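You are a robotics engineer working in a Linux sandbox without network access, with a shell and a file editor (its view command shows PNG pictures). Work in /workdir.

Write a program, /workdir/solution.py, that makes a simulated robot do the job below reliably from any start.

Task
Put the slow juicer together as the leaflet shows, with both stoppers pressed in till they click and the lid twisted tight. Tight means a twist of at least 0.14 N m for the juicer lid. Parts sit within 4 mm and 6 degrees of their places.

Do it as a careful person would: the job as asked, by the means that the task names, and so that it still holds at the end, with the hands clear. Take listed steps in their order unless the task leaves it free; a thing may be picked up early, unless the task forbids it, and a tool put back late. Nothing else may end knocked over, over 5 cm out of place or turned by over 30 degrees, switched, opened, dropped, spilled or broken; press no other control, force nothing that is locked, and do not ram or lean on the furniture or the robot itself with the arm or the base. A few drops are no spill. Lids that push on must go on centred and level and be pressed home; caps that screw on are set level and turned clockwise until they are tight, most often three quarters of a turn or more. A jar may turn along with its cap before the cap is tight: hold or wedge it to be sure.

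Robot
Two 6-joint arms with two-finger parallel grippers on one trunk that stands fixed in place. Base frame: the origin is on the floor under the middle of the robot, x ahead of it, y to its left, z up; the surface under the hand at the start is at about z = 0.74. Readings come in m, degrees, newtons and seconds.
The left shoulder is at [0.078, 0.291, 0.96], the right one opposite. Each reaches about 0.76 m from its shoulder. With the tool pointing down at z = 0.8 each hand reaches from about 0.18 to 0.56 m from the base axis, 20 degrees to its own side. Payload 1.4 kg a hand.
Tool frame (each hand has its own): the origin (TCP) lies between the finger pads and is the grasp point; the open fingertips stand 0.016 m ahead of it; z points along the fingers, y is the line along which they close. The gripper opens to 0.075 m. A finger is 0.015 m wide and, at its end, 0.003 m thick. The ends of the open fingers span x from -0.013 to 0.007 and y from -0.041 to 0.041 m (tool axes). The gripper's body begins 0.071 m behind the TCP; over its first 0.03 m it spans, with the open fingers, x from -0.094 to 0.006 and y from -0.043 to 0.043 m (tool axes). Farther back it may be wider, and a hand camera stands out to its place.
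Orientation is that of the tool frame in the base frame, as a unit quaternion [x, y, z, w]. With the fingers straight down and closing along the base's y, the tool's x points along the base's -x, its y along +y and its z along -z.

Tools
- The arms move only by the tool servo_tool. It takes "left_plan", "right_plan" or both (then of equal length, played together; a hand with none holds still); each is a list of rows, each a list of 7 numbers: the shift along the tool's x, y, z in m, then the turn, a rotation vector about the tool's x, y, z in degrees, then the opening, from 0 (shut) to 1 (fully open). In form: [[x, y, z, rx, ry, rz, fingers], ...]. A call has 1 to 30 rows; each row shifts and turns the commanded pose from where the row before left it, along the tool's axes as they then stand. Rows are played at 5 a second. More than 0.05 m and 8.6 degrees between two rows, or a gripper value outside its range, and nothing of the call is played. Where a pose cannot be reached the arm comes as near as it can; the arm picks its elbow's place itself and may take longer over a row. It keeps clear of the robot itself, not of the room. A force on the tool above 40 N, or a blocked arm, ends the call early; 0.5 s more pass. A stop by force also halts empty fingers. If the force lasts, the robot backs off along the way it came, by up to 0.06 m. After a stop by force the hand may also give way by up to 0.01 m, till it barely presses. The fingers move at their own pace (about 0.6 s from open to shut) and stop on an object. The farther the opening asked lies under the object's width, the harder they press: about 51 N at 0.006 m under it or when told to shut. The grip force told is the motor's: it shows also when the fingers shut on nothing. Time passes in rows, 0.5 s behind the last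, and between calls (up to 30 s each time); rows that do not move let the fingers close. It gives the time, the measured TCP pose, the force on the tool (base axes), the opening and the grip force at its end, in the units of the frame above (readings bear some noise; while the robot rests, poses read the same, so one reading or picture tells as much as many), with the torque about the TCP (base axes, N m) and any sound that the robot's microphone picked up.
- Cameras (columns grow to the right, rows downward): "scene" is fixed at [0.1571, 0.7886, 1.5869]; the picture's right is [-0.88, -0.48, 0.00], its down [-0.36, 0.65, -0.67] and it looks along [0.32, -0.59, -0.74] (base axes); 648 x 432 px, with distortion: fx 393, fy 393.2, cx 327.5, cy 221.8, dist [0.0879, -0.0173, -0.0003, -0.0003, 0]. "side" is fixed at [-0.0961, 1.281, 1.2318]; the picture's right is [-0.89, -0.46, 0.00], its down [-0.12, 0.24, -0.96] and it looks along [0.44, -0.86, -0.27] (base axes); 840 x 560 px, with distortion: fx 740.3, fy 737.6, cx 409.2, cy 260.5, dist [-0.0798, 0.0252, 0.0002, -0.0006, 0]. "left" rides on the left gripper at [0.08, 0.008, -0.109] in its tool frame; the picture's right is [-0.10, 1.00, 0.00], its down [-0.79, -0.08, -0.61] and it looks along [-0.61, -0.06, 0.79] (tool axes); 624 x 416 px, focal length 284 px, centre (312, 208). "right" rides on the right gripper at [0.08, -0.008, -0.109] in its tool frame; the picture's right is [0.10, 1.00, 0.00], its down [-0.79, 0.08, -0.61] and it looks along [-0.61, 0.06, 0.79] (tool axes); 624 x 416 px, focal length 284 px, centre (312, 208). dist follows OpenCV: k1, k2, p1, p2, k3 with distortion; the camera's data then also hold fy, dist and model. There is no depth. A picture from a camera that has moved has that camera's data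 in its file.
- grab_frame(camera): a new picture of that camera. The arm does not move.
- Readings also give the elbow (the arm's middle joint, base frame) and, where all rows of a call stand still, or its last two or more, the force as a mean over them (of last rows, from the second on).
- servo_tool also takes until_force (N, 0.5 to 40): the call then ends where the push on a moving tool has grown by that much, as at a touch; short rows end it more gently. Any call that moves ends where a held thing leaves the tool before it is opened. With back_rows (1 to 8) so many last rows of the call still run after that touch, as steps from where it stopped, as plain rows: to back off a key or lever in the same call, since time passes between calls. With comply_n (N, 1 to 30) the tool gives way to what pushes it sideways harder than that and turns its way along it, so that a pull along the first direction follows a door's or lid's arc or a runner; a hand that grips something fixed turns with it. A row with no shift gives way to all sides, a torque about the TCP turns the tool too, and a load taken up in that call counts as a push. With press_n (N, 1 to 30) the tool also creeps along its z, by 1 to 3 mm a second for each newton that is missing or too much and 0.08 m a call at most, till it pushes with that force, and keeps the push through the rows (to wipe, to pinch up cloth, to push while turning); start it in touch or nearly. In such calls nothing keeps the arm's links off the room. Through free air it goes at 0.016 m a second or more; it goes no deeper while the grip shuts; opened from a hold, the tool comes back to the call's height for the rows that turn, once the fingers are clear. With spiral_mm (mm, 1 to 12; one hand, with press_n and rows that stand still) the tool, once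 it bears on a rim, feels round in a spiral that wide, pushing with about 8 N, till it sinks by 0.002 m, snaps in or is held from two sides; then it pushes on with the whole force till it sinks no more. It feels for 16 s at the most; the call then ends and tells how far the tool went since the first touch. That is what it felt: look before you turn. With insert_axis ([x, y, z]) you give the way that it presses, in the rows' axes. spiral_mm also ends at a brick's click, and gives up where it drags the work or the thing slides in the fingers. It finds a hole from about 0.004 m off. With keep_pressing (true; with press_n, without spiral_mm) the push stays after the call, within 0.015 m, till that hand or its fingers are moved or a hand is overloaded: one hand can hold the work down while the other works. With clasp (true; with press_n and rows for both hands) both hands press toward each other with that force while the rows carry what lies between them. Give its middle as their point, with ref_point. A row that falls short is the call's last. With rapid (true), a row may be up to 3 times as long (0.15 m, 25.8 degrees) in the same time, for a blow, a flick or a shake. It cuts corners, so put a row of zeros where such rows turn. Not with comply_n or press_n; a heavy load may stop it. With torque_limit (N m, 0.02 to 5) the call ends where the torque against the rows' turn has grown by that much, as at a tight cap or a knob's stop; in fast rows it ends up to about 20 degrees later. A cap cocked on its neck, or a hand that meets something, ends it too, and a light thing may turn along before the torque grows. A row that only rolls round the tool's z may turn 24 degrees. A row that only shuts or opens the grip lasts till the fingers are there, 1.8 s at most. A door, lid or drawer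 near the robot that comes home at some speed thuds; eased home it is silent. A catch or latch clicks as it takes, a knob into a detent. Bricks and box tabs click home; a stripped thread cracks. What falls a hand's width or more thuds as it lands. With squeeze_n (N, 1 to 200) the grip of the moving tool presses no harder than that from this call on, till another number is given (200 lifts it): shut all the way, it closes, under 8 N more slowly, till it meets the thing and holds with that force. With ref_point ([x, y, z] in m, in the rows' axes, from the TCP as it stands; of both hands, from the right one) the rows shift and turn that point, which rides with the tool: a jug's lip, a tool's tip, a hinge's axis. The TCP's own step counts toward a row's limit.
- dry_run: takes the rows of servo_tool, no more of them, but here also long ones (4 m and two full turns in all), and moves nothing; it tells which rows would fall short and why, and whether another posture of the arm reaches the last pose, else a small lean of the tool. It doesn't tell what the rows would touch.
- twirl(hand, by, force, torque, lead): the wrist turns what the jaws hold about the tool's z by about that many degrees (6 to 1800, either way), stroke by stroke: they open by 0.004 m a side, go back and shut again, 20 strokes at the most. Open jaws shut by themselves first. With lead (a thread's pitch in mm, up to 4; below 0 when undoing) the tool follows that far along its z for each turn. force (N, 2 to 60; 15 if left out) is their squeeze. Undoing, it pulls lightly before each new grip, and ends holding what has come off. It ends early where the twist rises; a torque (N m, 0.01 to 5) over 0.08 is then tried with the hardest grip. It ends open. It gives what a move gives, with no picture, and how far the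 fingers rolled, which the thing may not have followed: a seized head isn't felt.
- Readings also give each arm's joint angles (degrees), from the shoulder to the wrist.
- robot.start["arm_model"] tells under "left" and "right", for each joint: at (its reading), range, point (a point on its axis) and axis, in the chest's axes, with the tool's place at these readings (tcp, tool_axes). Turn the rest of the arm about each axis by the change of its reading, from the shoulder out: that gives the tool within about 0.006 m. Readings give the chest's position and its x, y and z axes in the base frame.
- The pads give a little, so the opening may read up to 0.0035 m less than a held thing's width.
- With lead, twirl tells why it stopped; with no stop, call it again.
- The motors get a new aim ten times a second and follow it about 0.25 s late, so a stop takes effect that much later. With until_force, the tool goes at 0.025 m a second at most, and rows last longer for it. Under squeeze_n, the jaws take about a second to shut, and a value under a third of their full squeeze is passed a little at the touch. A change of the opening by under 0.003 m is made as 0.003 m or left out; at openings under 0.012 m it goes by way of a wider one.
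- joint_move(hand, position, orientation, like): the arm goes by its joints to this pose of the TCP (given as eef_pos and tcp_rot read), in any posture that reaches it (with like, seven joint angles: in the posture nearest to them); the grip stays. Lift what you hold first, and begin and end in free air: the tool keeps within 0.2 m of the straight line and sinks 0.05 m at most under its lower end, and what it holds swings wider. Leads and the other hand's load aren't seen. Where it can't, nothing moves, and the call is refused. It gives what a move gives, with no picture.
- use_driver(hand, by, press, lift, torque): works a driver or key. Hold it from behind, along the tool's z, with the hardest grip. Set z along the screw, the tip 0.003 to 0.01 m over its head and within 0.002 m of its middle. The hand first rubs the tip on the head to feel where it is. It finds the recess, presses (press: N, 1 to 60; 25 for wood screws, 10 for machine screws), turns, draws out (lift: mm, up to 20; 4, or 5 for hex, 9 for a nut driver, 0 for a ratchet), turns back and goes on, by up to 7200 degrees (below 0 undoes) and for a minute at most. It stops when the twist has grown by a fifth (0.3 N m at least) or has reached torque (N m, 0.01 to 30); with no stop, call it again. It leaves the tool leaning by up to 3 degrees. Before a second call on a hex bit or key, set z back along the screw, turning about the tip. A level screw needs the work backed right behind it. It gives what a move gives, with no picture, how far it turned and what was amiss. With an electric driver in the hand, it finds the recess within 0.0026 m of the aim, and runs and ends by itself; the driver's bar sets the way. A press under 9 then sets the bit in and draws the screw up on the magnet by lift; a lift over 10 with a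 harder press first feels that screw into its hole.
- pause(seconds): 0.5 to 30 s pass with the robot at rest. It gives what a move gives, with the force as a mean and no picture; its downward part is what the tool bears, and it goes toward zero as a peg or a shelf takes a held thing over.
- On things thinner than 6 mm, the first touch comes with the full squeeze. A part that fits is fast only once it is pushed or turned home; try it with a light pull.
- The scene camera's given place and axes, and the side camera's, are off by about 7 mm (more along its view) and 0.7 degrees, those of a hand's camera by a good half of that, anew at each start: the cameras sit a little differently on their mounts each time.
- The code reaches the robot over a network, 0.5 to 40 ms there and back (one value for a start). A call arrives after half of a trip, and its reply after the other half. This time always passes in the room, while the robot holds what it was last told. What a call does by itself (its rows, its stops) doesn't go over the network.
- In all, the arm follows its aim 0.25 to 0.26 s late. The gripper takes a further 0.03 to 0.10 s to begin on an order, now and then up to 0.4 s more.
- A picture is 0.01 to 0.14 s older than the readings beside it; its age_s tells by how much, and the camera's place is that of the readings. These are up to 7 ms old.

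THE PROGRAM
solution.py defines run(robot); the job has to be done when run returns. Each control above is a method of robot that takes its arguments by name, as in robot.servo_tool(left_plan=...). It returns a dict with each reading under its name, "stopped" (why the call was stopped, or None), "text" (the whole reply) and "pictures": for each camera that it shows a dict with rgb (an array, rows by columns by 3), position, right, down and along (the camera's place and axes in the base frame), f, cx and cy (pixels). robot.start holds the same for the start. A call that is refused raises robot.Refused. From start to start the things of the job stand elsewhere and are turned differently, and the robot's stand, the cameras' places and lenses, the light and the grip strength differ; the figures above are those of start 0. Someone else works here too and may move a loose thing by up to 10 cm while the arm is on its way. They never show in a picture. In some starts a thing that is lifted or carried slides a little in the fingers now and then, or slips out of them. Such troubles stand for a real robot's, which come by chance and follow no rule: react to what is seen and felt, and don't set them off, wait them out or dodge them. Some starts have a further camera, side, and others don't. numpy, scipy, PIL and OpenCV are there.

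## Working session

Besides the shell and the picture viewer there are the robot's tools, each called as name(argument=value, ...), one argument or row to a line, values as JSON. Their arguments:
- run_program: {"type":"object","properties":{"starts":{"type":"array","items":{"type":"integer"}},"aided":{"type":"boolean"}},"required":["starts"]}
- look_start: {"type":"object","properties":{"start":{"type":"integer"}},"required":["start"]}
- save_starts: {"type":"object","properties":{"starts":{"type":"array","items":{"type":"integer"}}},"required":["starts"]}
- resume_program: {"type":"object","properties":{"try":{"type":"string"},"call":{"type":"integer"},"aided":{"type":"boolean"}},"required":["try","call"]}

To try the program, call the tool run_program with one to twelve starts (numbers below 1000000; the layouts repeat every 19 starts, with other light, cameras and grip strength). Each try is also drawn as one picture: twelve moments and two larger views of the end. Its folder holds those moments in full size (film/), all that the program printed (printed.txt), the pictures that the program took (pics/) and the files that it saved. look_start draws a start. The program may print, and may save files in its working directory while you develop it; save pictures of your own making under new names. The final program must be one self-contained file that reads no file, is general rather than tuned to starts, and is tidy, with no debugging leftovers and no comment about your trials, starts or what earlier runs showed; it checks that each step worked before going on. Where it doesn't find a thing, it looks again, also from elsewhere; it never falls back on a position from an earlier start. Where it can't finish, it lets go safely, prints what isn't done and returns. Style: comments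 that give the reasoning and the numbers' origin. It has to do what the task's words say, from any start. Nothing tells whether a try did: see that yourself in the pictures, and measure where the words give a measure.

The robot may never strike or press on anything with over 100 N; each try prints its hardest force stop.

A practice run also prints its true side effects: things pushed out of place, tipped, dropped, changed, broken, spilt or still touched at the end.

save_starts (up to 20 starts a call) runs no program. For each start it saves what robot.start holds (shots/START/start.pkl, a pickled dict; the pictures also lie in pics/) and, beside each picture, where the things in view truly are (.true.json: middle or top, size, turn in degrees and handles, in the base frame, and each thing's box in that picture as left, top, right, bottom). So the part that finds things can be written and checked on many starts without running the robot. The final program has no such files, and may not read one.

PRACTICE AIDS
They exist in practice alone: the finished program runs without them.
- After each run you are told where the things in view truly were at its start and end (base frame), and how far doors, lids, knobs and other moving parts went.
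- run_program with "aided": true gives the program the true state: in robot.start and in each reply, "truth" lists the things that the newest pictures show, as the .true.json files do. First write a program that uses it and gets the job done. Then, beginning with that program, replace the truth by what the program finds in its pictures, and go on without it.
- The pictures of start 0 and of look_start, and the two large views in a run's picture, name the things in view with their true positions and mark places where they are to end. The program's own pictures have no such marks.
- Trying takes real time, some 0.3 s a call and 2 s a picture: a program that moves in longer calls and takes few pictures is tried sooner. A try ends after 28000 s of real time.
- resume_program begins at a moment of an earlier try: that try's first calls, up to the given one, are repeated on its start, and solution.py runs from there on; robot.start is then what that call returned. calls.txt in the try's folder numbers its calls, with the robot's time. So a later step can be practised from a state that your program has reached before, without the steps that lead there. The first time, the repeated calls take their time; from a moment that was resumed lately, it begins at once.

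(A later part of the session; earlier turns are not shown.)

run_program(
  starts=[203,205,207,208,209,210],
  aided=true,
)

```text
start 203: the program ran to its end; ended at 829 s after 632 calls; force stops 0; side effects: none; picture: runs/068_start203/film.png
truly, at the start (base frame, m): juicer base middle [0.57, -0.01, 0.818], turned -90.0 degrees; juice cup middle [0.473, -0.426, 0.783], turned -97.0 degrees; pulp cup middle [0.355, 0.111, 0.783], turned -87.0 degrees; cup sieve middle [0.427, -0.126, 0.752], turned -100.0 degrees; juicer bowl middle [0.807, 0.211, 0.769], turned 78.0 degrees; shaft seal middle [0.684, -0.133, 0.744], turned -140.0 degrees; wiper cage middle [0.482, 0.232, 0.773], turned 115.0 degrees; juicing screen middle [0.406, 0.391, 0.779], turned 70.0 degrees; auger middle [0.354, -0.284, 0.784], turned -87.0 degrees; hopper middle [0.63, -0.432, 0.762], turned 108.0 degrees; pusher middle [0.387, -0.418, 0.788], turned -179.0 degrees; spout stopper middle [0.336, -0.122, 0.75], turned -151.0 degrees; spout stopper middle [0.359, 0.018, 0.75], turned 104.0 degrees; juicer lid middle [0.527, -0.26, 0.792], turned -170.0 degrees
truly, at the end (base frame, m): juicer base middle [0.539, 0.018, 0.818], turned -78.0 degrees; juice cup middle [0.561, -0.078, 0.795], turned -4.0 degrees; pulp cup middle [0.519, 0.112, 0.795], turned -104.0 degrees; cup sieve middle [0.561, -0.077, 0.836], turned -67.0 degrees; juicer bowl middle [0.54, 0.019, 0.894], turned -79.0 degrees; wiper cage middle [0.54, 0.018, 0.902], turned 100.0 degrees; juicing screen middle [0.54, 0.018, 0.908], turned 28.0 degrees; auger middle [0.539, 0.018, 0.921], turned -70.0 degrees; hopper middle [0.54, 0.019, 1.027], turned 151.0 degrees; pusher middle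 [0.539, 0.018, 1.019], turned -160.0 degrees; spout stopper middle [0.555, -0.06, 0.896], turned -110.0 degrees; spout stopper middle [0.524, 0.097, 0.896], turned 87.0 degrees; juicer lid middle [0.54, 0.019, 0.967], turned 31.0 degrees
<pulled 71 [538.4 23.1]> pulcup juicup sie bow? (cag-) bow sea? sea cag scr aug pulsto juisto lid hop [578 a part has slipped out of the fingers] <sought 595 pusher at[> pus
all seated | calls 632 real 1113 cpu 143

start 205: the program ran to its end; ended at 788 s after 606 calls; force stops 0; side effects: none; picture: runs/068_start205/film.png
truly, at the start (base frame, m): juicer base middle [0.621, 0.042, 0.818], turned 1.0 degrees; juice cup middle [0.577, -0.338, 0.783], turned -75.0 degrees; pulp cup middle [0.326, -0.199, 0.783], turned -99.0 degrees; cup sieve middle [0.327, -0.054, 0.752], turned 159.0 degrees; juicer bowl middle [0.712, 0.285, 0.769], turned 178.0 degrees; shaft seal middle [0.419, -0.272, 0.744], turned -45.0 degrees; wiper cage middle [0.418, 0.274, 0.773], turned 5.0 degrees; juicing screen middle [0.49, 0.454, 0.779], turned -140.0 degrees; auger middle [0.365, 0.075, 0.784], turned 49.0 degrees; hopper middle [0.477, -0.485, 0.762], turned 124.0 degrees; pusher middle [0.492, -0.369, 0.788], turned 129.0 degrees; spout stopper middle [0.376, -0.394, 0.75], turned 72.0 degrees; spout stopper middle [0.353, -0.345, 0.75], turned 106.0 degrees; juicer lid middle [0.478, -0.131, 0.792], turned 97.0 degrees
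truly, at the end (base frame, m): juicer base middle [0.467, 0.052, 0.818], turned -9.0 degrees; juice cup middle [0.565, 0.037, 0.795], turned -34.0 degrees; pulp cup middle [0.371, 0.066, 0.795], turned -68.0 degrees; cup sieve middle [0.566, 0.036, 0.836], turned -171.0 degrees; juicer bowl middle [0.466, 0.053, 0.894], turned -10.0 degrees; wiper cage middle [0.465, 0.053, 0.902], turned -10.0 degrees; juicing screen middle [0.465, 0.053, 0.908], turned 178.0 degrees; auger middle [0.467, 0.052, 0.921], turned 53.0 degrees; hopper middle [0.465, 0.053, 1.027], turned -169.0 degrees; pusher middle [0.466, 0.053, 1.019], turned 178.0 degrees; spout stopper middle [0.545, 0.038, 0.896], turned 151.0 degrees; spout stopper middle [0.387, 0.067, 0.896], turned 126.0 degrees; juicer lid middle [0.466, 0.053, 0.967], turned -63.0 degrees
aug? <pulled 114 [465.6 52.5]> pulcup juicup sie bow? bow sea cag scr aug pulsto juisto lid hop pus
all seated | calls 606 real 1058 cpu 119

start 207: the program ran to its end; ended at 795 s after 582 calls; force stops 0; side effects: none; picture: runs/068_start207/film.png
truly, at the start (base frame, m): juicer base middle [0.472, -0.052, 0.818], turned -91.0 degrees; juice cup middle [0.389, -0.398, 0.783], turned -179.0 degrees; pulp cup middle [0.266, 0.02, 0.783], turned 123.0 degrees; cup sieve middle [0.322, -0.083, 0.752], turned 80.0 degrees; juicer bowl middle [0.663, 0.227, 0.769], turned 120.0 degrees; shaft seal middle [0.61, -0.133, 0.744], turned -36.0 degrees; wiper cage middle [0.379, 0.223, 0.773], turned -8.0 degrees; juicing screen middle [0.445, 0.359, 0.779], turned 29.0 degrees; auger middle [0.344, -0.168, 0.784], turned -10.0 degrees; hopper middle [0.625, -0.541, 0.762], turned -69.0 degrees; pusher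 middle [0.476, -0.496, 0.788], turned -47.0 degrees; spout stopper middle [0.323, -0.439, 0.75], turned -101.0 degrees; spout stopper middle [0.372, -0.315, 0.75], turned 73.0 degrees; juicer lid middle [0.566, -0.343, 0.792], turned -73.0 degrees
truly, at the end (base frame, m): juicer base middle [0.472, -0.052, 0.818], turned -91.0 degrees; juice cup middle [0.471, -0.15, 0.795], turned -101.0 degrees; pulp cup middle [0.475, 0.045, 0.795], turned 121.0 degrees; cup sieve middle [0.469, -0.15, 0.836], turned 79.0 degrees; juicer bowl middle [0.472, -0.053, 0.894], turned -92.0 degrees; wiper cage middle [0.471, -0.054, 0.902], turned -94.0 degrees; juicing screen middle [0.472, -0.054, 0.908], turned -24.0 degrees; auger middle [0.471, -0.052, 0.921], turned -32.0 degrees; hopper middle [0.471, -0.053, 1.027], turned -14.0 degrees; pusher middle [0.472, -0.053, 1.019], turned 10.0 degrees; spout stopper middle [0.468, -0.133, 0.896], turned -4.0 degrees; spout stopper middle [0.475, 0.027, 0.896], turned 73.0 degrees; juicer lid middle [0.472, -0.053, 0.967], turned 134.0 degrees
pulcup juicup sie bow? bow [204 a part has slipped out of the fingers] <sought 220 seal at[> sea cag scr aug [369 the pulp stopper isn't where it was] (pul-) <sought 390 pulp stopper> pulsto juisto lid hop pus
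OFF stopper[ 1.2 -2.6  0. ] t0 y0 | calls 582 real 1078 cpu 138

start 208: the program ran to its end; ended at 671 s after 525 calls; force stops 0; side effects: none; picture: runs/068_start208/film.png
truly, at the start (base frame, m): juicer base middle [0.512, 0.089, 0.818], turned -84.0 degrees; juice cup middle [0.249, -0.386, 0.783], turned 127.0 degrees; pulp cup middle [0.267, 0.166, 0.783], turned -101.0 degrees; cup sieve middle [0.234, -0.077, 0.752], turned 87.0 degrees; juicer bowl middle [0.494, 0.364, 0.769], turned 58.0 degrees; shaft seal middle [0.324, -0.345, 0.744], turned 54.0 degrees; wiper cage middle [0.306, 0.292, 0.773], turned 135.0 degrees; juicing screen middle [0.321, 0.055, 0.779], turned 177.0 degrees; auger middle [0.354, -0.057, 0.784], turned -173.0 degrees; hopper middle [0.475, -0.418, 0.762], turned 153.0 degrees; pusher middle [0.35, -0.167, 0.788], turned 102.0 degrees; spout stopper middle [0.41, -0.122, 0.75], turned 14.0 degrees; spout stopper middle [0.221, -0.213, 0.75], turned -45.0 degrees; juicer lid middle [0.474, -0.244, 0.792], turned -89.0 degrees; juicer leaflet middle [0.718, -0.155, 0.873], turned -89.0 degrees
truly, at the end (base frame, m): juicer base middle [0.512, 0.089, 0.818], turned -84.0 degrees; pulp cup middle [0.502, 0.187, 0.795], turned -124.0 degrees; juicer bowl middle [0.512, 0.09, 0.894], turned -85.0 degrees; wiper cage middle [0.512, 0.09, 0.902], turned 95.0 degrees; juicing screen middle [0.513, 0.09, 0.908], turned -177.0 degrees; auger middle [0.512, 0.089, 0.921], turned -147.0 degrees; hopper middle [0.512, 0.091, 1.027], turned -143.0 degrees; pusher middle [0.512, 0.09, 1.019], turned 137.0 degrees; spout stopper middle [0.505, 0.17, 0.896], turned -2.0 degrees; juicer lid middle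 [0.512, 0.09, 0.967], turned 116.0 degrees
pulcup juicup sie bow sea? sea cag scr aug pulsto juisto lid hop pus
all seated | calls 525 real 943 cpu 110

start 209: the program ran to its end; ended at 664 s after 525 calls; force stops 0; side effects: none; picture: runs/068_start209/film.png
truly, at the start (base frame, m): juicer base middle [0.589, 0.145, 0.818], turned -80.0 degrees; juice cup middle [0.389, -0.37, 0.783], turned 37.0 degrees; pulp cup middle [0.348, 0.374, 0.783], turned 19.0 degrees; cup sieve middle [0.416, 0.01, 0.752], turned -77.0 degrees; juicer bowl middle [0.642, 0.453, 0.769], turned -129.0 degrees; shaft seal middle [0.369, -0.072, 0.744], turned -175.0 degrees; wiper cage middle [0.454, 0.376, 0.773], turned -88.0 degrees; juicing screen middle [0.441, 0.55, 0.779], turned 132.0 degrees; auger middle [0.385, 0.232, 0.784], turned -171.0 degrees; hopper middle [0.531, -0.33, 0.762], turned -109.0 degrees; pusher middle [0.494, -0.144, 0.788], turned 0.0 degrees; spout stopper middle [0.431, 0.075, 0.75], turned -13.0 degrees; spout stopper middle [0.328, 0.063, 0.75], turned -126.0 degrees; juicer lid middle [0.62, -0.164, 0.792], turned -167.0 degrees
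truly, at the end (base frame, m): juicer base middle [0.589, 0.145, 0.818], turned -80.0 degrees; juice cup middle [0.605, 0.049, 0.795], turned 108.0 degrees; pulp cup middle [0.573, 0.24, 0.795], turned -51.0 degrees; cup sieve middle [0.606, 0.049, 0.836], turned -68.0 degrees; juicer bowl middle [0.589, 0.146, 0.894], turned -82.0 degrees; wiper cage middle [0.589, 0.146, 0.902], turned -84.0 degrees; juicing screen middle [0.589, 0.146, 0.908], turned 78.0 degrees; auger middle [0.589, 0.145, 0.921], turned 166.0 degrees; hopper middle [0.589, 0.146, 1.027], turned -29.0 degrees; pusher middle [0.589, 0.146, 1.019], turned 29.0 degrees; spout stopper middle [0.6, 0.067, 0.896], turned -139.0 degrees; juicer lid middle [0.589, 0.146, 0.967], turned 41.0 degrees
pulcup juicup sie bow sea cag scr aug pulsto juisto lid hop? hop pus
OFF cage[-1.   0.2  0. ] t0 y-4; stopper[-1.2 -2.7  0. ] t0 y0 | calls 525 real 927 cpu 113

start 210: the program ran to its end; ended at 1058 s after 833 calls; force stops 0; side effects: none; picture: runs/068_start210/film.png
truly, at the start (base frame, m): juicer base middle [0.55, 0.101, 0.818], turned 5.0 degrees; juice cup middle [0.422, -0.285, 0.783], turned -109.0 degrees; pulp cup middle [0.383, 0.235, 0.783], turned 15.0 degrees; cup sieve middle [0.35, 0.155, 0.752], turned -90.0 degrees; juicer bowl middle [0.602, 0.351, 0.769], turned -140.0 degrees; shaft seal middle [0.329, -0.094, 0.744], turned -48.0 degrees; wiper cage middle [0.406, 0.432, 0.773], turned -82.0 degrees; juicing screen middle [0.414, 0.619, 0.779], turned 107.0 degrees; auger middle [0.42, -0.039, 0.784], turned -65.0 degrees; hopper middle [0.631, -0.296, 0.762], turned 136.0 degrees; pusher middle [0.418, -0.127, 0.788], turned -78.0 degrees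; spout stopper middle [0.351, 0.094, 0.75], turned -50.0 degrees; spout stopper middle [0.336, -0.148, 0.75], turned 129.0 degrees; juicer lid middle [0.622, -0.065, 0.792], turned -91.0 degrees
truly, at the end (base frame, m): juicer base middle [0.514, 0.103, 0.818], turned 3.0 degrees; juice cup middle [0.613, 0.107, 0.795], turned -85.0 degrees; pulp cup middle [0.417, 0.096, 0.795], turned 8.0 degrees; cup sieve middle [0.614, 0.109, 0.836], turned -118.0 degrees; juicer bowl middle [0.513, 0.103, 0.894], turned 2.0 degrees; wiper cage middle [0.512, 0.103, 0.902], turned -178.0 degrees; juicing screen middle [0.513, 0.103, 0.908], turned 29.0 degrees; auger middle [0.514, 0.103, 0.921], turned -56.0 degrees; hopper middle [0.513, 0.103, 1.027], turned -175.0 degrees; pusher middle [0.514, 0.103, 1.019], turned -55.0 degrees; spout stopper middle [0.433, 0.1, 0.896], turned -16.0 degrees; spout stopper middle [0.593, 0.105, 0.896], turned -170.0 degrees; juicer lid middle [0.513, 0.103, 0.967], turned 91.0 degrees
sie? [68 the pulp stopper isn't where it was] (pul+) pulsto? <pulled 135 [506.4 102.1]> pulcup (sie+) juicup? (sie-) juicup? x juicup? x x x juicup? juicup sie? sie bow? bow sea cag scr aug pulsto juisto lid hop pus
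all seated | calls 833 real 1359 cpu 200
```

```bash
cd /workdir && sed -n '/moved .* pulp cup True/,/moved .* sieve True/p' runs/068_start210/trace.txt | cut -c1-110
```

```text
  moved 164 pulp cup True
== 164 juice cup right tilt25 cost6.8 via [ 480. -100.]
    look 167 q0.66 n72 j-1 L1  at[ 411. -287.    0.] err[-4 -1 -2] foot0 tilt0 gap74.6
    look 171 q0.67 n81 j-1 L1  at[ 411. -287.    0.] err[-4 -1 -2] foot0 tilt0 gap74.6
    look 174 q0.68 n89 j-1 L1  at[ 411. -287.    0.] err[-4 -1 -2] foot0 tilt0 gap74.6
    held 178 q0.56 n71 j-1 L1  at[ 409. -287.   41.] err[-4 -1  0] foot39 tilt1 gap55.6
    held 180 q0.63 n72 j-1 L1  at[ 482. -100.   35.] err[-2 -1 -1] foot33 tilt1 gap55.6
  spotted 186 sieve True 0  at[ 519. -180.   -0.] err[-2 -1 -1] foot0 tilt0
    held 189 q0.69 n57 j-1 L1  at[479. -99.   8.] err[-2 -1  1] foot7 tilt0 gap55.6
    held 193 q0.72 n52 j-1 L1  at[ 480. -100.    1.] err[-3 -1  0] foot0 tilt0 gap55.8
  descend 193 True aside [0. 0.] F [ 1. -0.  5.]
    seen 201 q0.78 n55 j-1 L1  at[ 480. -100.    0.] err[-2 -1 -2] foot0 tilt0
  moved 201 juice cup False
== 201 juice cup left tilt30 cost4.5 
    look 204 q0.50 n66 j-1 L1  at[ 480. -100.   -0.] err[-2 -1 -2] foot0 tilt0 gap20.8
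  spotted 210 sieve False 1  at[ 519. -180.   -0.] err[-2 -1 -1] foot0 tilt0
    look 212 q0.49 n72 j-1 L1  at[ 481. -100.    0.] err[-2 -1 -2] foot0 tilt0 gap20.8
    look 215 q0.48 n78 j-1 L1  at[ 481. -100.    0.] err[-2 -1 -2] foot0 tilt0 gap20.8
    held 219 q0.43 n69 j-1 L1  at[479. -96.  36.] err[-1  0  0] foot35 tilt0 gap4.4
    held 221 q0.42 n49 j-1 L1  off[-2.2  2.2 17.5] lean2 err[4 1 0] foot28 tilt1 gap4.4
    held 226 q0.51 n40 j-1 L1  off[-0.2 -0.5 12.4] lean0 err[ 2  0 -1] foot24 tilt1 gap4.4
    held 230 q0.47 n36 j-1 L1  off[ 0.7 -0.7 -0. ] lean0 err[ 2  0 -1] foot12 tilt1 gap4.4
  descend 230 True aside [0. 0.] F [-4.  1.  1.]
    seen 240 q0.13 n15 j-1 L0S  off[9.2 4.8 1.7] lean1 err[9 6 1] foot12 tilt0
  moved 240 juice cup False
== 240 juice cup left tilt27 cost6.8 
    look 242 q0.47 n39 j-1 L1  off[ 8.4  3.3 -0. ] lean1 err[ 9  4 -1] foot12 tilt0 gap13.6
    look 246 q0.37 n32 j-1 L1  off[ 8.7  2.4 -0.6] lean1 err[ 9  2 -2] foot12 tilt0 gap13.6
    look 249 q0.41 n26 j-1 L1  off[ 8.5  2.2 -1.3] lean1 err[ 8  2 -2] foot12 tilt0 gap13.6
    held 255 q0.26 n56 j-1 L7  off[ 6.7  2.5 35.7] lean1 err[11  3  0] foot46 tilt2 gap4.6
    held 257 q0.38 n51 j-1 L1  off[ 2.4  1.1 19.8] lean1 err[13  4  0] foot30 tilt2 gap4.6
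    held 262 q0.40 n39 j-1 L1  off[-2.6  1.1 11.2] lean1 err[ 8  2 -1] foot23 tilt1 gap4.6
    held 267 q0.38 n38 j-1 L1  off[ 2.6 -3.6  2.9] lean1 err[ 6 -2 -2] foot15 tilt3 gap4.8
  descend 267 False aside [0. 0.] F [1. 0. 2.]
    held 270 q0.45 n38 j-1 L1  off[-2.8 -0.2  9. ] lean1 err[ 5 -2 -1] foot20 tilt2 gap4.8
    held 274 q0.52 n41 j-1 L1  off[ 0.4 -0.1  1.8] lean0 err[ 4 -2 -2] foot14 tilt1 gap4.8
  descend 274 True aside [0. 0.] F [-1.  0. -0.]
    seen 284 q0.13 n18 j-1 L0S  off[8.7 2.4 1. ] lean2 err[11  3  0] foot12 tilt0
  moved 284 juice cup False
== 284 juice cup left tilt44 cost7.2 
    look 286 q0.36 n29 j-1 L1  off[ 8.  -2.  -1.7] lean1 err[ 9 -3 -3] foot12 tilt0 gap12.6
    look 290 q0.41 n30 j-1 L1  off[ 7.6 -2.8 -2.2] lean1 err[ 8 -3 -3] foot12 tilt0 gap12.6
    look 293 q0.50 n26 j-1 L1  off[ 7.5 -2.2 -1.7] lean1 err[ 7 -4 -3] foot12 tilt0 gap12.6
    held 297 q0.46 n47 j-1 L1  off[ 5.8 -3.9 35.7] lean3 err[ 8 -3 -2] foot46 tilt4 gap4.4
    held 299 q0.39 n38 j-1 L1  off[-2.1 -0.7 17.1] lean1 err[ 7 -4 -1] foot29 tilt1 gap4.4
    held 304 q0.45 n41 j-1 L1  off[-0.4  0.7 12.3] lean0 err[ 7 -4 -2] foot25 tilt1 gap4.4
    held 308 q0.46 n45 j-1 L1  off[ 5.6 -1.9  2.9] lean1 err[ 7 -5 -2] foot16 tilt0 gap4.4
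  descend 308 False aside [0. 0.] F [ 0. -1.  1.]
    held 311 q0.41 n41 j-1 L1  off[-0.2  0.1  6.9] lean0 err[ 7 -4 -1] foot19 tilt1 gap4.4
    held 316 q0.43 n47 j-1 L1  off[ 5.4 -2.8  2.8] lean1 err[ 7 -5 -1] foot15 tilt1 gap4.4
  descend 316 False aside [0. 0.] F [ 2. -0. -1.]
    held 319 q0.42 n42 j-1 L1  off[-1.7  0.1  8.6] lean0 err[ 7 -4 -1] foot20 tilt2 gap4.4
    held 324 q0.43 n45 j-1 L1  off[ 4.4 -2.7  4.2] lean2 err[ 7 -5 -1] foot16 tilt1 gap4.4
  descend 324 False aside [-1.6  0.9] F [ 2. -1.  0.]
    held 327 q0.47 n43 j-1 L1  off[ 1.2  0.1 11.4] lean0 err[ 7 -5 -2] foot23 tilt2 gap4.4
    held 332 q0.52 n42 j-1 L1  off[ 5.7 -2.8  2.2] lean1 err[ 7 -5 -1] foot14 tilt1 gap4.4
  descend 332 True aside [ 1.6 -0.9] F [0. 0. 0.]
    seen 342 q0.35 n49 j-1 L1  off[ 2.5 -2.1 -2. ] lean1 err[ 4 -2 -3] foot12 tilt0
  moved 342 juice cup False
== 342 juice cup left tilt44 cost7.0 
    look 344 q0.48 n61 j-1 L1  off[ 1.1 -1.8 -1.6] lean1 err[ 3 -2 -3] foot12 tilt0 gap13.4
    look 348 q0.49 n72 j-1 L1  off[ 0.2 -1.4 -1.2] lean1 err[ 2 -2 -2] foot12 tilt0 gap13.4
    look 351 q0.49 n66 j-1 L1  off[-0.2 -1.  -0.9] lean1 err[ 2 -1 -2] foot12 tilt0 gap13.4
    held 356 q0.51 n71 j-1 L1  off[-4.4 -0.6 36.5] lean1 err[ 0 -2 -1] foot47 tilt2 gap4.4
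    held 358 q0.55 n50 j-1 L1  off[-2.2  1.5 17. ] lean0 err[ 1 -2  0] foot28 tilt1 gap4.4
    held 363 q0.52 n52 j-1 L1  off[-0.3  0.4 12. ] lean0 err[ 0 -1 -1] foot24 tilt1 gap4.4
    held 367 q0.55 n47 j-1 L1  off[ 1.3 -1.   0. ] lean0 err[ 0 -2 -1] foot12 tilt1 gap4.4
  descend 367 True aside [0. 0.] F [-1.  0.  2.]
    seen 375 q0.51 n50 j-1 L1  off[0.1 2.2 2.7] lean2 err[0 3 2] foot12 tilt0
  moved 375 juice cup True
== 375 sieve right tilt25 cost4.3 via [480. -80.]
    look 378 q0.73 n184 j-1 L1  at[ 519. -180.   -0.] err[-2 -1 -1] foot0 tilt0 gap74.8
    look 382 q0.70 n211 j-1 L1  at[ 519. -180.   -0.] err[-2 -1 -1] foot0 tilt0 gap74.8
    look 385 q0.64 n237 j-1 L1  at[ 519. -180.   -0.] err[-2 -1 -1] foot0 tilt0 gap74.8
    held 389 q0.61 n202 j-1 L1  at[ 519. -180.   36.] err[-3 -1 -1] foot37 tilt0 gap56.4
    held 391 q0.62 n207 j-1 L1  at[479. -81.  36.] err[-2  0 -2] foot36 tilt0 gap56.4
    held 396 q0.70 n203 j-1 L1  at[481. -81.  11.] err[-2 -1 -1] foot11 tilt0 gap56.4
    held 400 q0.70 n203 j-1 L1  at[481. -80.  -0.] err[-3  0 -2] foot0 tilt0 gap56.4
  descend 400 True aside [0. 0.] F [0. 0. 3.]
    seen 404 q0.73 n185 j-1 L1  at[481. -80.  -0.] err[-3  0 -1] foot0 tilt0
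  moved 404 sieve False
== 404 sieve left tilt30 cost1.1 
    look 407 q0.55 n174 j-1 L1  at[481. -80.  -0.] err[-3  0 -1] foot0 tilt0 gap75.0
    look 411 q0.52 n175 j-1 L1  at[481. -80.  -0.] err[-3  0 -1] foot0 tilt0 gap75.0
    look 414 q0.49 n157 j-1 L1  at[481. -80.  -0.] err[-3  0 -1] foot0 tilt0 gap75.0
    held 418 q0.45 n193 j-1 L1  at[481. -79.  37.] err[-2 -1 -1] foot37 tilt0 gap56.2
    held 420 q0.46 n191 j-1 L1  off[-2.   0.5 27.8] lean2 err[ 0  0 -1] foot112 tilt2 gap56.2
    held 425 q0.40 n137 j-1 L1  off[-0.2 -0.7  9.4] lean2 err[ 1  0 -2] foot94 tilt2 gap56.2
    held 429 q0.38 n75 j-1 L1  off[ 0.4 -1.4 -0.4] lean2 err[ 1  0 -2] foot84 tilt2 gap56.2
  descend 429 True aside [0. 0.] F [ 5. -2.  3.]
    seen 433 q0.62 n144 j-1 L1  off[ 0.5 -2.  -1.5] lean0 err[-1 -1 -1] foot83 tilt0
  moved 433 sieve True
```

```bash
cd /workdir && cat src/e_world.py && cat dev/view.py | head -60
```

```text
# ---------------------------------------------------------------------------
# What is known: one Kalman filter over the errors of arms and cameras and the poses of all parts.
# ---------------------------------------------------------------------------

STANDING, LYING = spread(1, 0.15, 0.15, 1), spread(1, 1, 1, 1)  # doubt about a part upright on the table, and otherwise


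class Part:
    """A thing whose pose is reckoned from the table, from the hand that holds it, or from the base."""

    def __init__(self, world, name):
        self.world, self.name = world, name
        self.shape = SHAPES["stopper" if "stopper" in name else name]
        self.state = world.enlarge(np.zeros(6), STANDING)
        self.known, self.parent, self.rest, self.play = False, None, np.eye(4), STANDING
        self.failures, self.turned, self.done = 0, 0.0, False
        self.missed = 0  # pictures in a row that should have shown it and didn't
        self.hard_to_see = name == "leaflet"  # then such misses aren't worth a search
        self.step = STEPS.get(name)

    def pose(self, state=None):
        own = self.rest @ nudge((self.world.state if state is None else state)[..., self.state])
        return own if self.parent is None else self.parent.pose(state) @ own

    def squash(self):
        """The rubber seal goes oval between the fingers. Taken for round, it would seem 2 mm farther off."""
        if self.name != "seal" or self.parent not in self.world.arms:
            return np.eye(3)
        closing, width = (inv(self.pose()) @ self.parent.pose())[:3, Y], self.parent.gap + 0.4 * MM  # the pads give
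        return np.eye(3) - (1 - width / (2 * self.shape.radius)) * np.outer(closing, closing)

    def put(self, pose, doubt, parent=None, play=None):
        """Starts afresh from this pose. Play is how far the part may have shifted between two looks."""
        self.known, self.parent, self.missed = True, parent, 0
        self.rest = pose if parent is None else inv(parent.pose()) @ pose
        self.play = doubt if play is None else play
        self.world.forget(self.state, 0, doubt)
        self.world.state[self.state] = 0


class World:
    # The share of a shape's edges that a picture has to confirm, and what it may where the thing isn't.
    GOOD, GOOD_IN_SHADE, BARE = 0.33, 0.52, 0.22

    def __init__(self, robot):
        self.robot, self.state, self.covariance = robot, np.zeros(0), np.zeros((0, 0))
        self.arms = [Hand(self, "left"), Hand(self, "right")]
        self.room_cameras = {name: self.enlarge(np.zeros(6), spread(7, 12, 0.7, 0.7))
                             for name in ("scene", "side") if name in robot.start["pictures"]}
        self.parts = {name: Part(self, name) for name in ["base", "leaflet", *STEPS]}
        self.base = self.parts["base"]
        self.fixtures = [(SHAPES["stand"], shift(z=TABLE))]
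        self.table = None  # an outline within which there surely is table
        self.reserved = []  # outlines on the table that have to stay free
        self.clicks = 0

    def enlarge(self, mean, doubt):
        start = len(self.state)
        self.state = np.r_[self.state, mean]
        self.covariance = np.pad(self.covariance, (0, len(mean)))
        self.covariance[start:, start:] = np.diag(doubt ** 2)
        return np.arange(start, len(self.state))

    def forget(self, indices, keep, doubt):
        """Scales what is known about these states and adds new doubt."""
        self.covariance[indices] *= keep
        self.covariance[:, indices] *= keep
        self.covariance[indices, indices] += doubt ** 2

    def shake(self):
        """Work on the juicer shifts the parts in it, which have a millimetre or two of play."""
        for part in self.parts.values():
            self.forget(part.state, 1, part.done * spread(0.8, 0, 0, 0.8))

    def follow(self, arm, q):
        """An arm's local error fades as its joints move; 10 degrees is a guess at how fast."""
        keep, local = np.exp(-norm(q - arm.q_seen) / (10 * DEG)), arm.state[Arm.LOCAL]
        self.state[local] *= keep
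        self.forget(local, keep, Arm.SPREAD[Arm.LOCAL] * np.sqrt(1 - keep ** 2))
        arm.q_seen = q

    def known_parts(self):
        return [part for part in self.parts.values() if part.known]

    def things(self, *without):
        return self.fixtures + [(part.shape, part.pose()) for part in self.known_parts() if part not in without]

    def depth(self, point, targets, without):
        """How far it is from a point, toward each target, to the first thing but this one."""
        scene = [(shape, shift(*-point) @ pose) for shape, pose in self.things(without)]
        return cast_scene(scene, unit(targets - point))[:, 0]

    def hidden(self, point, eyes, part):
        """For each eye, whether other things hide this point of the part. A shaft within it doesn't count."""
        depth = self.depth(point, eyes, part)
        return (depth > 15 * MM) & (depth < norm(eyes - point, axis=1))

    def view(self, camera, picture=None):
        view = View(picture or self.robot.grab_frame(camera=camera)["pictures"][camera])
        view.name, view.arm = camera, next((arm for arm in self.arms if arm.name == camera), None)
        if view.arm:
            view.q, view.gap = view.arm.q, view.arm.gap
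            view.cover_hand(view.arm.mount @ nudge(self.state[view.arm.state[Arm.MOUNT]]), view.gap)
        for arm in self.arms:
            places, radii = arm.balls(arm.q)
            count = len(LINK_BALLS) if arm is view.arm else len(radii)
            view.cover_balls(apply(inv(self.camera(view)), places[:count]), radii[:count])
        return view

    def camera(self, view, state=None):
        state = self.state if state is None else state
        if view.arm is None:
            return view.given @ nudge(state[..., self.room_cameras[view.name]])
        return view.arm.true_links(view.q, state)[-1] @ view.arm.mount @ nudge(state[..., view.arm.state[Arm.MOUNT]])

    def linearise(self, pose_for):
        """A pose that depends on the state, and its step per change of the state."""
        poses = pose_for(self.state + 1e-6 * np.eye(len(self.state) + 1, len(self.state), -1))
        return poses[0], step_between(poses[0], poses[1:]).T / 1e-6

    def absorb(self, pose_for, fit, gate=np.inf):
        """Kalman update with a fitted pose, twice over as the first errors are large. False if it jars."""
        before = self.state
        for _ in range(2):
            pose, rates = self.linearise(pose_for)
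            surprise = step_between(pose, fit.pose) + fit.step + rates @ (self.state - before)
            weight = inv(rates @ self.covariance @ rates.T + fit.noise)
            if surprise @ weight @ surprise > gate:
                self.state = before
                return False
            gain = self.covariance @ rates.T @ weight
            self.state = before + gain @ surprise
        self.covariance -= gain @ rates @ self.covariance
        self.covariance = (self.covariance + self.covariance.T) / 2
        return True

    def scene(self, view, without=None):
        to_camera = inv(self.camera(view))
        return [(shape, to_camera @ pose) for shape, pose in self.things(without)]

    def fit_fingers(self, view):
        def pose_for(state):
            return inv(view.arm.mount @ nudge(state[..., view.arm.state[Arm.MOUNT]]))

        pose, rates = self.linearise(pose_for)
        fit = Fit(lambda at, _: Edges.of_fingers(view, at, view.gap), pose, rates @ self.covariance @ rates.T)
        if fit.quality > self.GOOD:
            self.absorb(pose_for, fit, 30)
        return fit

    def fit_part(self, view, part, loose=0, shaded=False):
        """Looks for a part near where it is thought to be; it may have shifted by loose times its play.

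        In deep shade the paints can't be trusted, and any edge has to do."""
        def pose_for(state):
            return inv(self.camera(view, state)) @ part.pose(state)

        def edges_at(pose, spacing):
            return Edges.of_shape(view, part.shape, part.squash(), pose, others, spacing, shaded)

        if view.arm:
            self.follow(view.arm, view.q)
        others = self.scene(view, part)
        pose, rates = self.linearise(pose_for)
        doubt = rates @ self.covariance @ rates.T + np.diag((spread(0.3, 0.3, 0.3, 0.3) + loose * part.play) ** 2)
        fit = Fit(edges_at, pose, doubt)
        # In a wide search a few edge points match something by chance, so they have to match all the better.
        chance = 3 / max(fit.support, 1) if loose > 1 else 0
        fit.good = fit.quality > (self.GOOD_IN_SHADE if shaded else self.GOOD) + chance
        if fit.good and not self.absorb(pose_for, fit, 25):
            fit.good = False
            if loose:
                self.forget(part.state, 1, loose * part.play)
                fit.good = self.absorb(pose_for, fit, 40)
        return fit

    def study(self, view, watched=None):
        """Updates everything from one picture, the largest landmarks first. Returns the watched part's fit."""
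        to_camera = inv(self.camera(view))

        def size(part):
            middle, radius = part.shape.ball()
            middle = apply(to_camera @ part.pose(), middle)
            off_axis = np.arccos(unit(middle)[Z]) - np.arcsin(min(radius / norm(middle), 1))
            return radius / norm(middle) * (off_axis < 50 * DEG) * (0.3 if part.name in FAINT else 1)

        for part in sorted(self.known_parts(), key=size, reverse=True):
            if part is not watched and size(part) > (0.02 if view.arm else 0):
                fit = self.fit_part(view, part)
                if fit.support > (25 if view.arm else 8):
                    part.missed = 0 if fit.good else part.missed + (fit.quality < self.BARE)
        fit = None
        for loose, shaded in ((1, False), (3, False), (0, True)) if watched else ():
            fit = self.fit_part(view, watched, loose, shaded)
            if fit.good:
                watched.missed = 0
                break
        return fit


FAINT = ("juice cup", "bowl", "leaflet")  # poor landmarks: clear, or only roughly measured
import cv2,numpy as np
def grid(ims,n,path):
    h=max(i.shape[0] for i in ims);w=max(i.shape[1] for i in ims)
    ims=[cv2.copyMakeBorder(i,0,h-i.shape[0],0,w-i.shape[1],cv2.BORDER_CONSTANT) for i in ims]
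    while len(ims)%n: ims.append(ims[0]*0)
    cv2.imwrite(path,np.vstack([np.hstack(ims[r:r+n]) for r in range(0,len(ims),n)]))
def lab(im,t,s=0.6):
    im=np.ascontiguousarray(im);cv2.putText(im,str(t),(3,16),0,s,(0,0,0),3);cv2.putText(im,str(t),(3,16),0,s,(0,255,255),1);return im
```

```bash
cd /workdir && cat src/d_vision.py; grep -n -B1 -A6 '"juice cup":' src/b_shapes.py | head -40
```

```text
# ---------------------------------------------------------------------------
# Pictures, and fitting a shape's edges to them.
# ---------------------------------------------------------------------------

class View:
    """A picture without distortion, in opponent colours, with the robot masked out."""

    def __init__(self, picture):
        rgb, self.f = picture["rgb"], picture["f"]
        if "dist" in picture:
            lens, ideal = (np.array([[self.f, 0, picture["cx"]], [0, fy, picture["cy"]], [0, 0, 1]])
                           for fy in (picture["fy"], self.f))
            rgb = cv2.undistort(rgb, lens, np.array(picture["dist"]), None, ideal)
        self.centre = np.array([picture["cx"], picture["cy"]]) - 0.5  # pixel centres are whole numbers here
        self.given = frame(np.c_[picture["right"], picture["down"], picture["along"]], picture["position"])
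        # Table, walls and floor are grey and fill the brighter half: they set white balance and exposure.
        sample = rgb[::4, ::4].reshape(-1, 3).astype(float)
        grey = np.median(sample[sample.sum(1) > np.percentile(sample.sum(1), 45)], 0)
        self.colour = cv2.transform((rgb * (0.55 / grey)).astype(np.float32), OPPONENT)
        self.covered = (rgb.max(2) == 0).astype(np.uint8) if "dist" in picture else np.zeros(rgb.shape[:2], np.uint8)
        self.own_hand = np.zeros_like(self.covered)
        self.to_tool = np.eye(4)

    def pixels(self, points):
        return points[..., :2] / np.maximum(points[..., 2:], 1e-3) * self.f + self.centre

    def at(self, image, pixels, outside=0):
        grid = pixels.astype(np.float32).reshape(len(pixels), -1, 2)
        values = cv2.remap(image, grid, None, cv2.INTER_LINEAR, borderValue=outside)
        return values.reshape(pixels.shape[:-1] + image.shape[2:])

    def cover_balls(self, places, radii):
        for place, radius in zip(places, radii):
            if place[2] > 1.5 * radius:
                size = radius * self.f * norm(place) / place[2] ** 2 + 3
                cv2.circle(self.covered, tuple(self.pixels(place).astype(int).tolist()), int(size), 1, -1)

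    def cover_hand(self, mount, gap):
        """Draws the camera's own hand. All of it lies at x below 8 mm in tool axes."""
        self.to_tool = mount
        pieces = [finger[i:i + 2].reshape(-1, 3) for finger in finger_slices(gap) for i in range(len(FINGER) - 1)]
        for corners in pieces + [CARRIAGE]:
            hull = cv2.convexHull(np.round(self.pixels(apply(inv(mount), corners))).astype(np.int32))
            cv2.fillConvexPoly(self.own_hand, hull, 1)
        self.near_hand = cv2.dilate(self.own_hand, np.ones((9, 9), np.uint8))

    def shows(self, points):
        """Whether points in camera axes are in the picture and not behind the robot."""
        pixels = self.pixels(points)
        inside = np.all((pixels > 3) & (pixels < np.array(self.covered.shape[::-1]) - 4), -1) & (points[:, 2] > 0.03)
        u, v = np.round(pixels[inside]).astype(int).T
        hidden = self.covered[v, u] > 0
        if self.own_hand.any():
            hidden |= (self.near_hand[v, u] > 0) & (apply(self.to_tool, points[inside])[:, X] < 8 * MM)
        inside[inside] = ~hidden
        return inside

    @lru_cache(maxsize=6)
    def slope(self, blur):
        """The picture's gradient to the right and downward."""
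        smooth = cv2.GaussianBlur(self.colour, (0, 0), blur)
        return [cv2.Sobel(smooth, -1, i, 1 - i, scale=blur / 8) for i in (1, 0)]


def cast_scene(scene, rays):
    """Like Shape.cast, for (shape, pose in camera axes) pairs; the last column tells which was hit."""
    hits = np.tile([np.inf, GREY, 0, -1, -1], (len(rays), 1))
    for k, (shape, pose) in enumerate(scene):
        middle, radius = shape.ball()
        middle = apply(pose, middle)
        i = np.flatnonzero(middle @ middle - (rays @ middle) ** 2 < radius ** 2)
        if len(i):
            own = shape.cast(inv(pose)[:3, 3], rays[i] @ pose[:3, :3])
            nearer = own[:, 0] < hits[i, 0]
            hits[i[nearer], :4], hits[i[nearer], 4] = own[nearer], k
    return hits


class Edges:
    """Points on a thing's edges, with the direction and the colour step that the picture should show."""

    def __init__(self, view, pose, points, tangents, steps, weights):
        self.view, self.pose, self.points, self.steps, self.weights = view, pose, points, steps, weights
        seen = apply(pose, points)
        self.pixels = view.pixels(seen)
        along = unit(view.pixels(apply(pose, points + 1e-4 * tangents)) - self.pixels)
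        self.normals = np.c_[-along[:, 1], along[:, 0]]
        # How far each point moves across its edge, in pixels, for a step of the thing in its own axes.
        rate = np.c_[self.normals, -(self.normals * seen[:, :2]).sum(1) / seen[:, 2]] * view.f / seen[:, 2:]
        rate = rate @ pose[:3, :3]
        self.rates = np.c_[rate, np.cross(points, rate)]
        size = norm(steps, axis=1)
        self.clear = size == 0  # an edge of clear plastic may be lighter or darker than what is behind it
        self.needed = np.clip(0.25 * size, 0.02, 0.08)

    @classmethod
    def of_shape(cls, view, shape, squash, pose, others, spacing, any_colour):
        eye = inv(pose)[:3, 3]
        points, tangents, paints = shape.outline(eye, spacing * max(norm(eye - shape.ball()[0]), 0.1) / view.f)
        keep = view.shows(apply(pose, points))
        points, tangents, clear = points[keep], tangents[keep], paints[keep] == CLEAR
        seen = apply(pose, points)
        depth = norm(seen, axis=1)
        across = np.cross(seen / depth[:, None], tangents @ pose[:3, :3].T)
        # A ray just to each side of a point tells whether it is in sight, and which paints meet there.
        offset = unit(across) * (0.8 * depth / view.f)[:, None]
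        a, b = np.split(cast_scene([(shape, pose)] + others, unit(np.vstack([seen + offset, seen - offset]))), 2)
        near, far = np.minimum(a[:, 0], b[:, 0]), np.maximum(a[:, 0], b[:, 0])
        own = np.where(a[:, 0] < b[:, 0], a[:, 4], b[:, 4]) == 0
        divides = np.any(a[:, 3:] != b[:, 3:], 1) | (far > near + 4 * MM)
        keep = np.where(clear, near > depth - 3 * MM, own & divides & (abs(near - depth) < 15 * MM))
        keep &= (far > depth - 3 * MM) & (norm(across, axis=1) > 0.3)
        keep &= (near > depth - 5 * MM) | (abs(tangents[:, Z]) > 0.1)
        upright = (view.given @ pose)[Z, Z]
        if len(points):
            before_hand = view.at(view.own_hand, view.pixels(seen)) > 0
            for hit in a, b:
                hit[hit[:, 4] == 0, 2] *= upright
                hit[before_hand & (hit[:, 0] > depth + 0.03), 1:3] = BLACK, 0
        # The light comes from above. Where colours differ, brightness counts for less, as it varies more.
        lit = [PAINT[hit[:, 1].astype(int)] * np.where(hit[:, 1] == GREY, 1, 0.8 + 0.3 * hit[:, 2])[:, None]
               for hit in (a, b)]
        steps = lit[0] - lit[1]
        steps[:, 0] *= np.where(norm(steps[:, 1:], axis=1) > 0.1, 0.4, 1)
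        keep &= clear | (norm(steps, axis=1) > 0.02)
        faint = clear | (a[:, 1] == b[:, 1])
        steps[clear if abs(upright) > 0.7 else faint] = 0
        weights = np.where(faint, 0.3, 1)
        points, tangents = points[keep] @ squash, tangents[keep] @ squash
        return cls(view, pose, points, tangents, steps[keep] * (not any_colour), weights[keep])

    @classmethod
    def of_fingers(cls, view, pose, gap):
        shares = (np.arange(5)[:, None, None] + 0.5) / 5
        tangents = np.diff(FINGER_OUTLINE, axis=0)
        points = (FINGER_OUTLINE[:-1] + shares * tangents + [0, gap / 2, 0]).reshape(-1, 3)
        tangents = np.tile(unit(tangents), (5, 1))
        points, tangents = np.vstack([points, points * [1, -1, 1]]), np.vstack([tangents, tangents * [-1, 1, -1]])
        return cls(view, pose, points, tangents, np.tile([-0.3, 0, 0], (len(points), 1)), np.ones(len(points)))

    def agreement(self, change):
        """How much a colour change, of shape (points, any, 3), is like the expected step."""
        return np.where(self.clear[:, None], norm(change, axis=2), np.einsum("ntc,nc->nt", change, unit(self.steps)))

    def scores(self, poses, blur):
        """How well the edges fall on the picture's at each of these poses."""
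        pixels = self.view.pixels(apply(poses, self.points)).swapaxes(0, 1)
        right, down = (self.view.at(slope, pixels) for slope in self.view.slope(blur))
        change = right * self.normals[:, 0, None, None] + down * self.normals[:, 1, None, None]
        strength = self.agreement(change) / (0.7 * self.needed[:, None])
        return self.weights @ (strength / (1 + abs(strength))) / self.weights.sum()

    def probe(self, reach):
        """Finds the picture's edges along each normal: their offsets, and strengths from 0 to 1."""
        t = np.arange(-reach - 1.5, reach + 1.6, 0.5)
        line = self.pixels[:, None] + self.normals[:, None] * t[:, None]
        along = self.normals[:, None, ::-1] * [-1, 1]
        profile = sum(self.view.at(self.view.colour, line + k * along) for k in (-1.3, 0, 1.3)) / 3
        change = profile[:, 4:] - profile[:, :-4]
        step = self.agreement((change[:, :-2] + 2 * change[:, 1:-1] + change[:, 2:]) / 4) / self.needed[:, None]
        a, b, c = step[:, :-2], step[:, 1:-1], step[:, 2:]
        peak = (b > a) & (b >= c) & (b > 0.3)
        self.offsets = t[4:-4] + 0.25 * (a - c) / np.where(peak, a - 2 * b + c, -1)
        self.strengths = np.where(peak, b * b / (1 + b * b), 0)

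    def match(self, step, sigma):
        """For the thing moved by a step: the offset of the likeliest edge at each point, and its credit."""
        credit = self.strengths * np.exp(-0.5 * ((self.offsets - (self.rates @ step)[:, None]) / sigma) ** 2)
        best = np.arange(len(credit)), credit.argmax(1)
        return self.offsets[best], credit[best]


class Fit:
    """A thing's pose in camera axes, fitted to one picture, starting from a pose with a covariance."""
    FEWEST = 12  # edge points

    def __init__(self, edges_at, pose, covariance):
        self.pose, self.quality, self.support = pose, 0.0, 0.0
        edges = edges_at(pose, 6)
        if len(edges.points) < self.FEWEST:
            return
        self.search(edges, covariance)
        prior = inv(covariance)
        for sigma in 2.5, 1.5, 1.0:
            edges = edges_at(self.pose, 4)
            if len(edges.points) < self.FEWEST:
                return
            edges.probe(int(2 * sigma) + 1)
            back, step = step_between(self.pose, pose), np.zeros(6)
            for _ in range(3):
                offsets, credit = edges.match(step, sigma)
                # Neighbouring points err alike, so each counts as good to about 1.5 pixels only.
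                weighted = edges.rates.T * credit * edges.weights / 2
                information, pull = weighted @ edges.rates, weighted @ offsets
                step = np.linalg.solve(information + prior, pull + prior @ back)
            self.pose = self.pose @ nudge(step)
        self.support = edges.weights.sum()
        self.quality = edges.match(step, 1.0)[1] @ edges.weights / self.support
        # What the picture alone says, as a step from the fitted pose, with the shapes' own errors added.
        self.noise = inv(information + np.diag(spread(100, 100, 60, 60) ** -2))
        self.step = self.noise @ (pull - information @ step)
        # The range comes from the size, which blur and lighting falsify by several per cent for the smallest parts.
        sight = inv(self.pose)[:3, 3] * max(0.004, (3 * MM / norm(edges.points.std(0))) ** 2)
        self.noise += np.diag(spread(0.3, 0.3, 0.4, 0.4) ** 2)
        self.noise[:3, :3] += np.outer(sight, sight)

    def search(self, edges, covariance):
        """Where the edges may be several pixels off, tries random poses and closes in on the best."""
        random, origin, best = np.random.default_rng(0), self.pose, np.zeros(6)
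        root = np.linalg.cholesky(covariance)
        doubt, scale = np.sqrt(np.mean(np.sum((edges.rates @ root) ** 2, 1))), 1.0
        while doubt * scale > 1.5:
            steps = best + scale * random.normal(size=(800 if scale == 1 else 300, 6)) @ root.T
            steps[0] = best
            scores = edges.scores(origin @ nudge(steps), 4 if doubt * scale > 12 else 2 if doubt * scale > 4 else 1.3)
            best = steps[np.argmax(scores - 0.004 * np.sum((steps @ inv(root).T) ** 2, 1))]
            scale *= 0.55
        self.pose = origin @ nudge(best)

194-    return {
195:        "base": base, "bowl": bowl, "cage": cage, "pulp cup": cup(BLACK), "juice cup": cup(CLEAR),
196-        "sieve": (Shape().lathe(MESH, (18.3, 0), (20.6, 13.8))
197-                  .lathe(GREEN, (20.6, 13.8), (29, 13.8), (29, 25), (25.2, 25), (20.5, 13.9))
198-                  .lathe(MESH, (20.5, 13.9), (17.3, 1), (0, 1), sharp=False)),
199-        "seal": Shape().lathe(ORANGE, (13.9, 0), (13.9, 7.6), (7.7, 7.6), (7.7, 0)),
200-        "screen": (Shape().lathe(BLACK, (29.4, 0), (29.4, 5)).lathe(MESH, (29.4, 5), (42.9, 63.9))
201-                   .lathe(BLACK, (42.9, 63.9), (43, 78), (39.3, 78))
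--
244-    "pulp cup": Step("base", -98.6, 12, 4, 4, 0, 10, 20, CUP_HOLDS),
245:    "juice cup": Step("base", 98.6, 12, 4, 4, 0, 10, 20, CUP_HOLDS),
246-    "sieve": Step("juice cup", 0, 71.2, 14, 2, 0, 10, 20, SIEVE_HOLDS),
247-    "bowl": Step("base", 0, 125, 32, 32, 0, 360, 40, BOWL_HOLDS),
248-    "seal": Step("base", 0, 129, 55, 29, 23, 10, 3, SEAL_HOLDS),  # more squeeze would press it oval
249-    "cage": Step("bowl", 0, 4, 55, 55, 0, 180, 30, [Hold(4, 56.5, wall=47.3)]),
250-    "screen": Step("bowl", 0, 4, 66, 29, 0, 10, 30, [Hold(3.7, 69.5, wall=41.1)]),  # the fingers open over the cage
251-    "auger": Step("base", 0, 137, 70, 21, 15, 10, 40, [Hold(17.6, 71)]),
```

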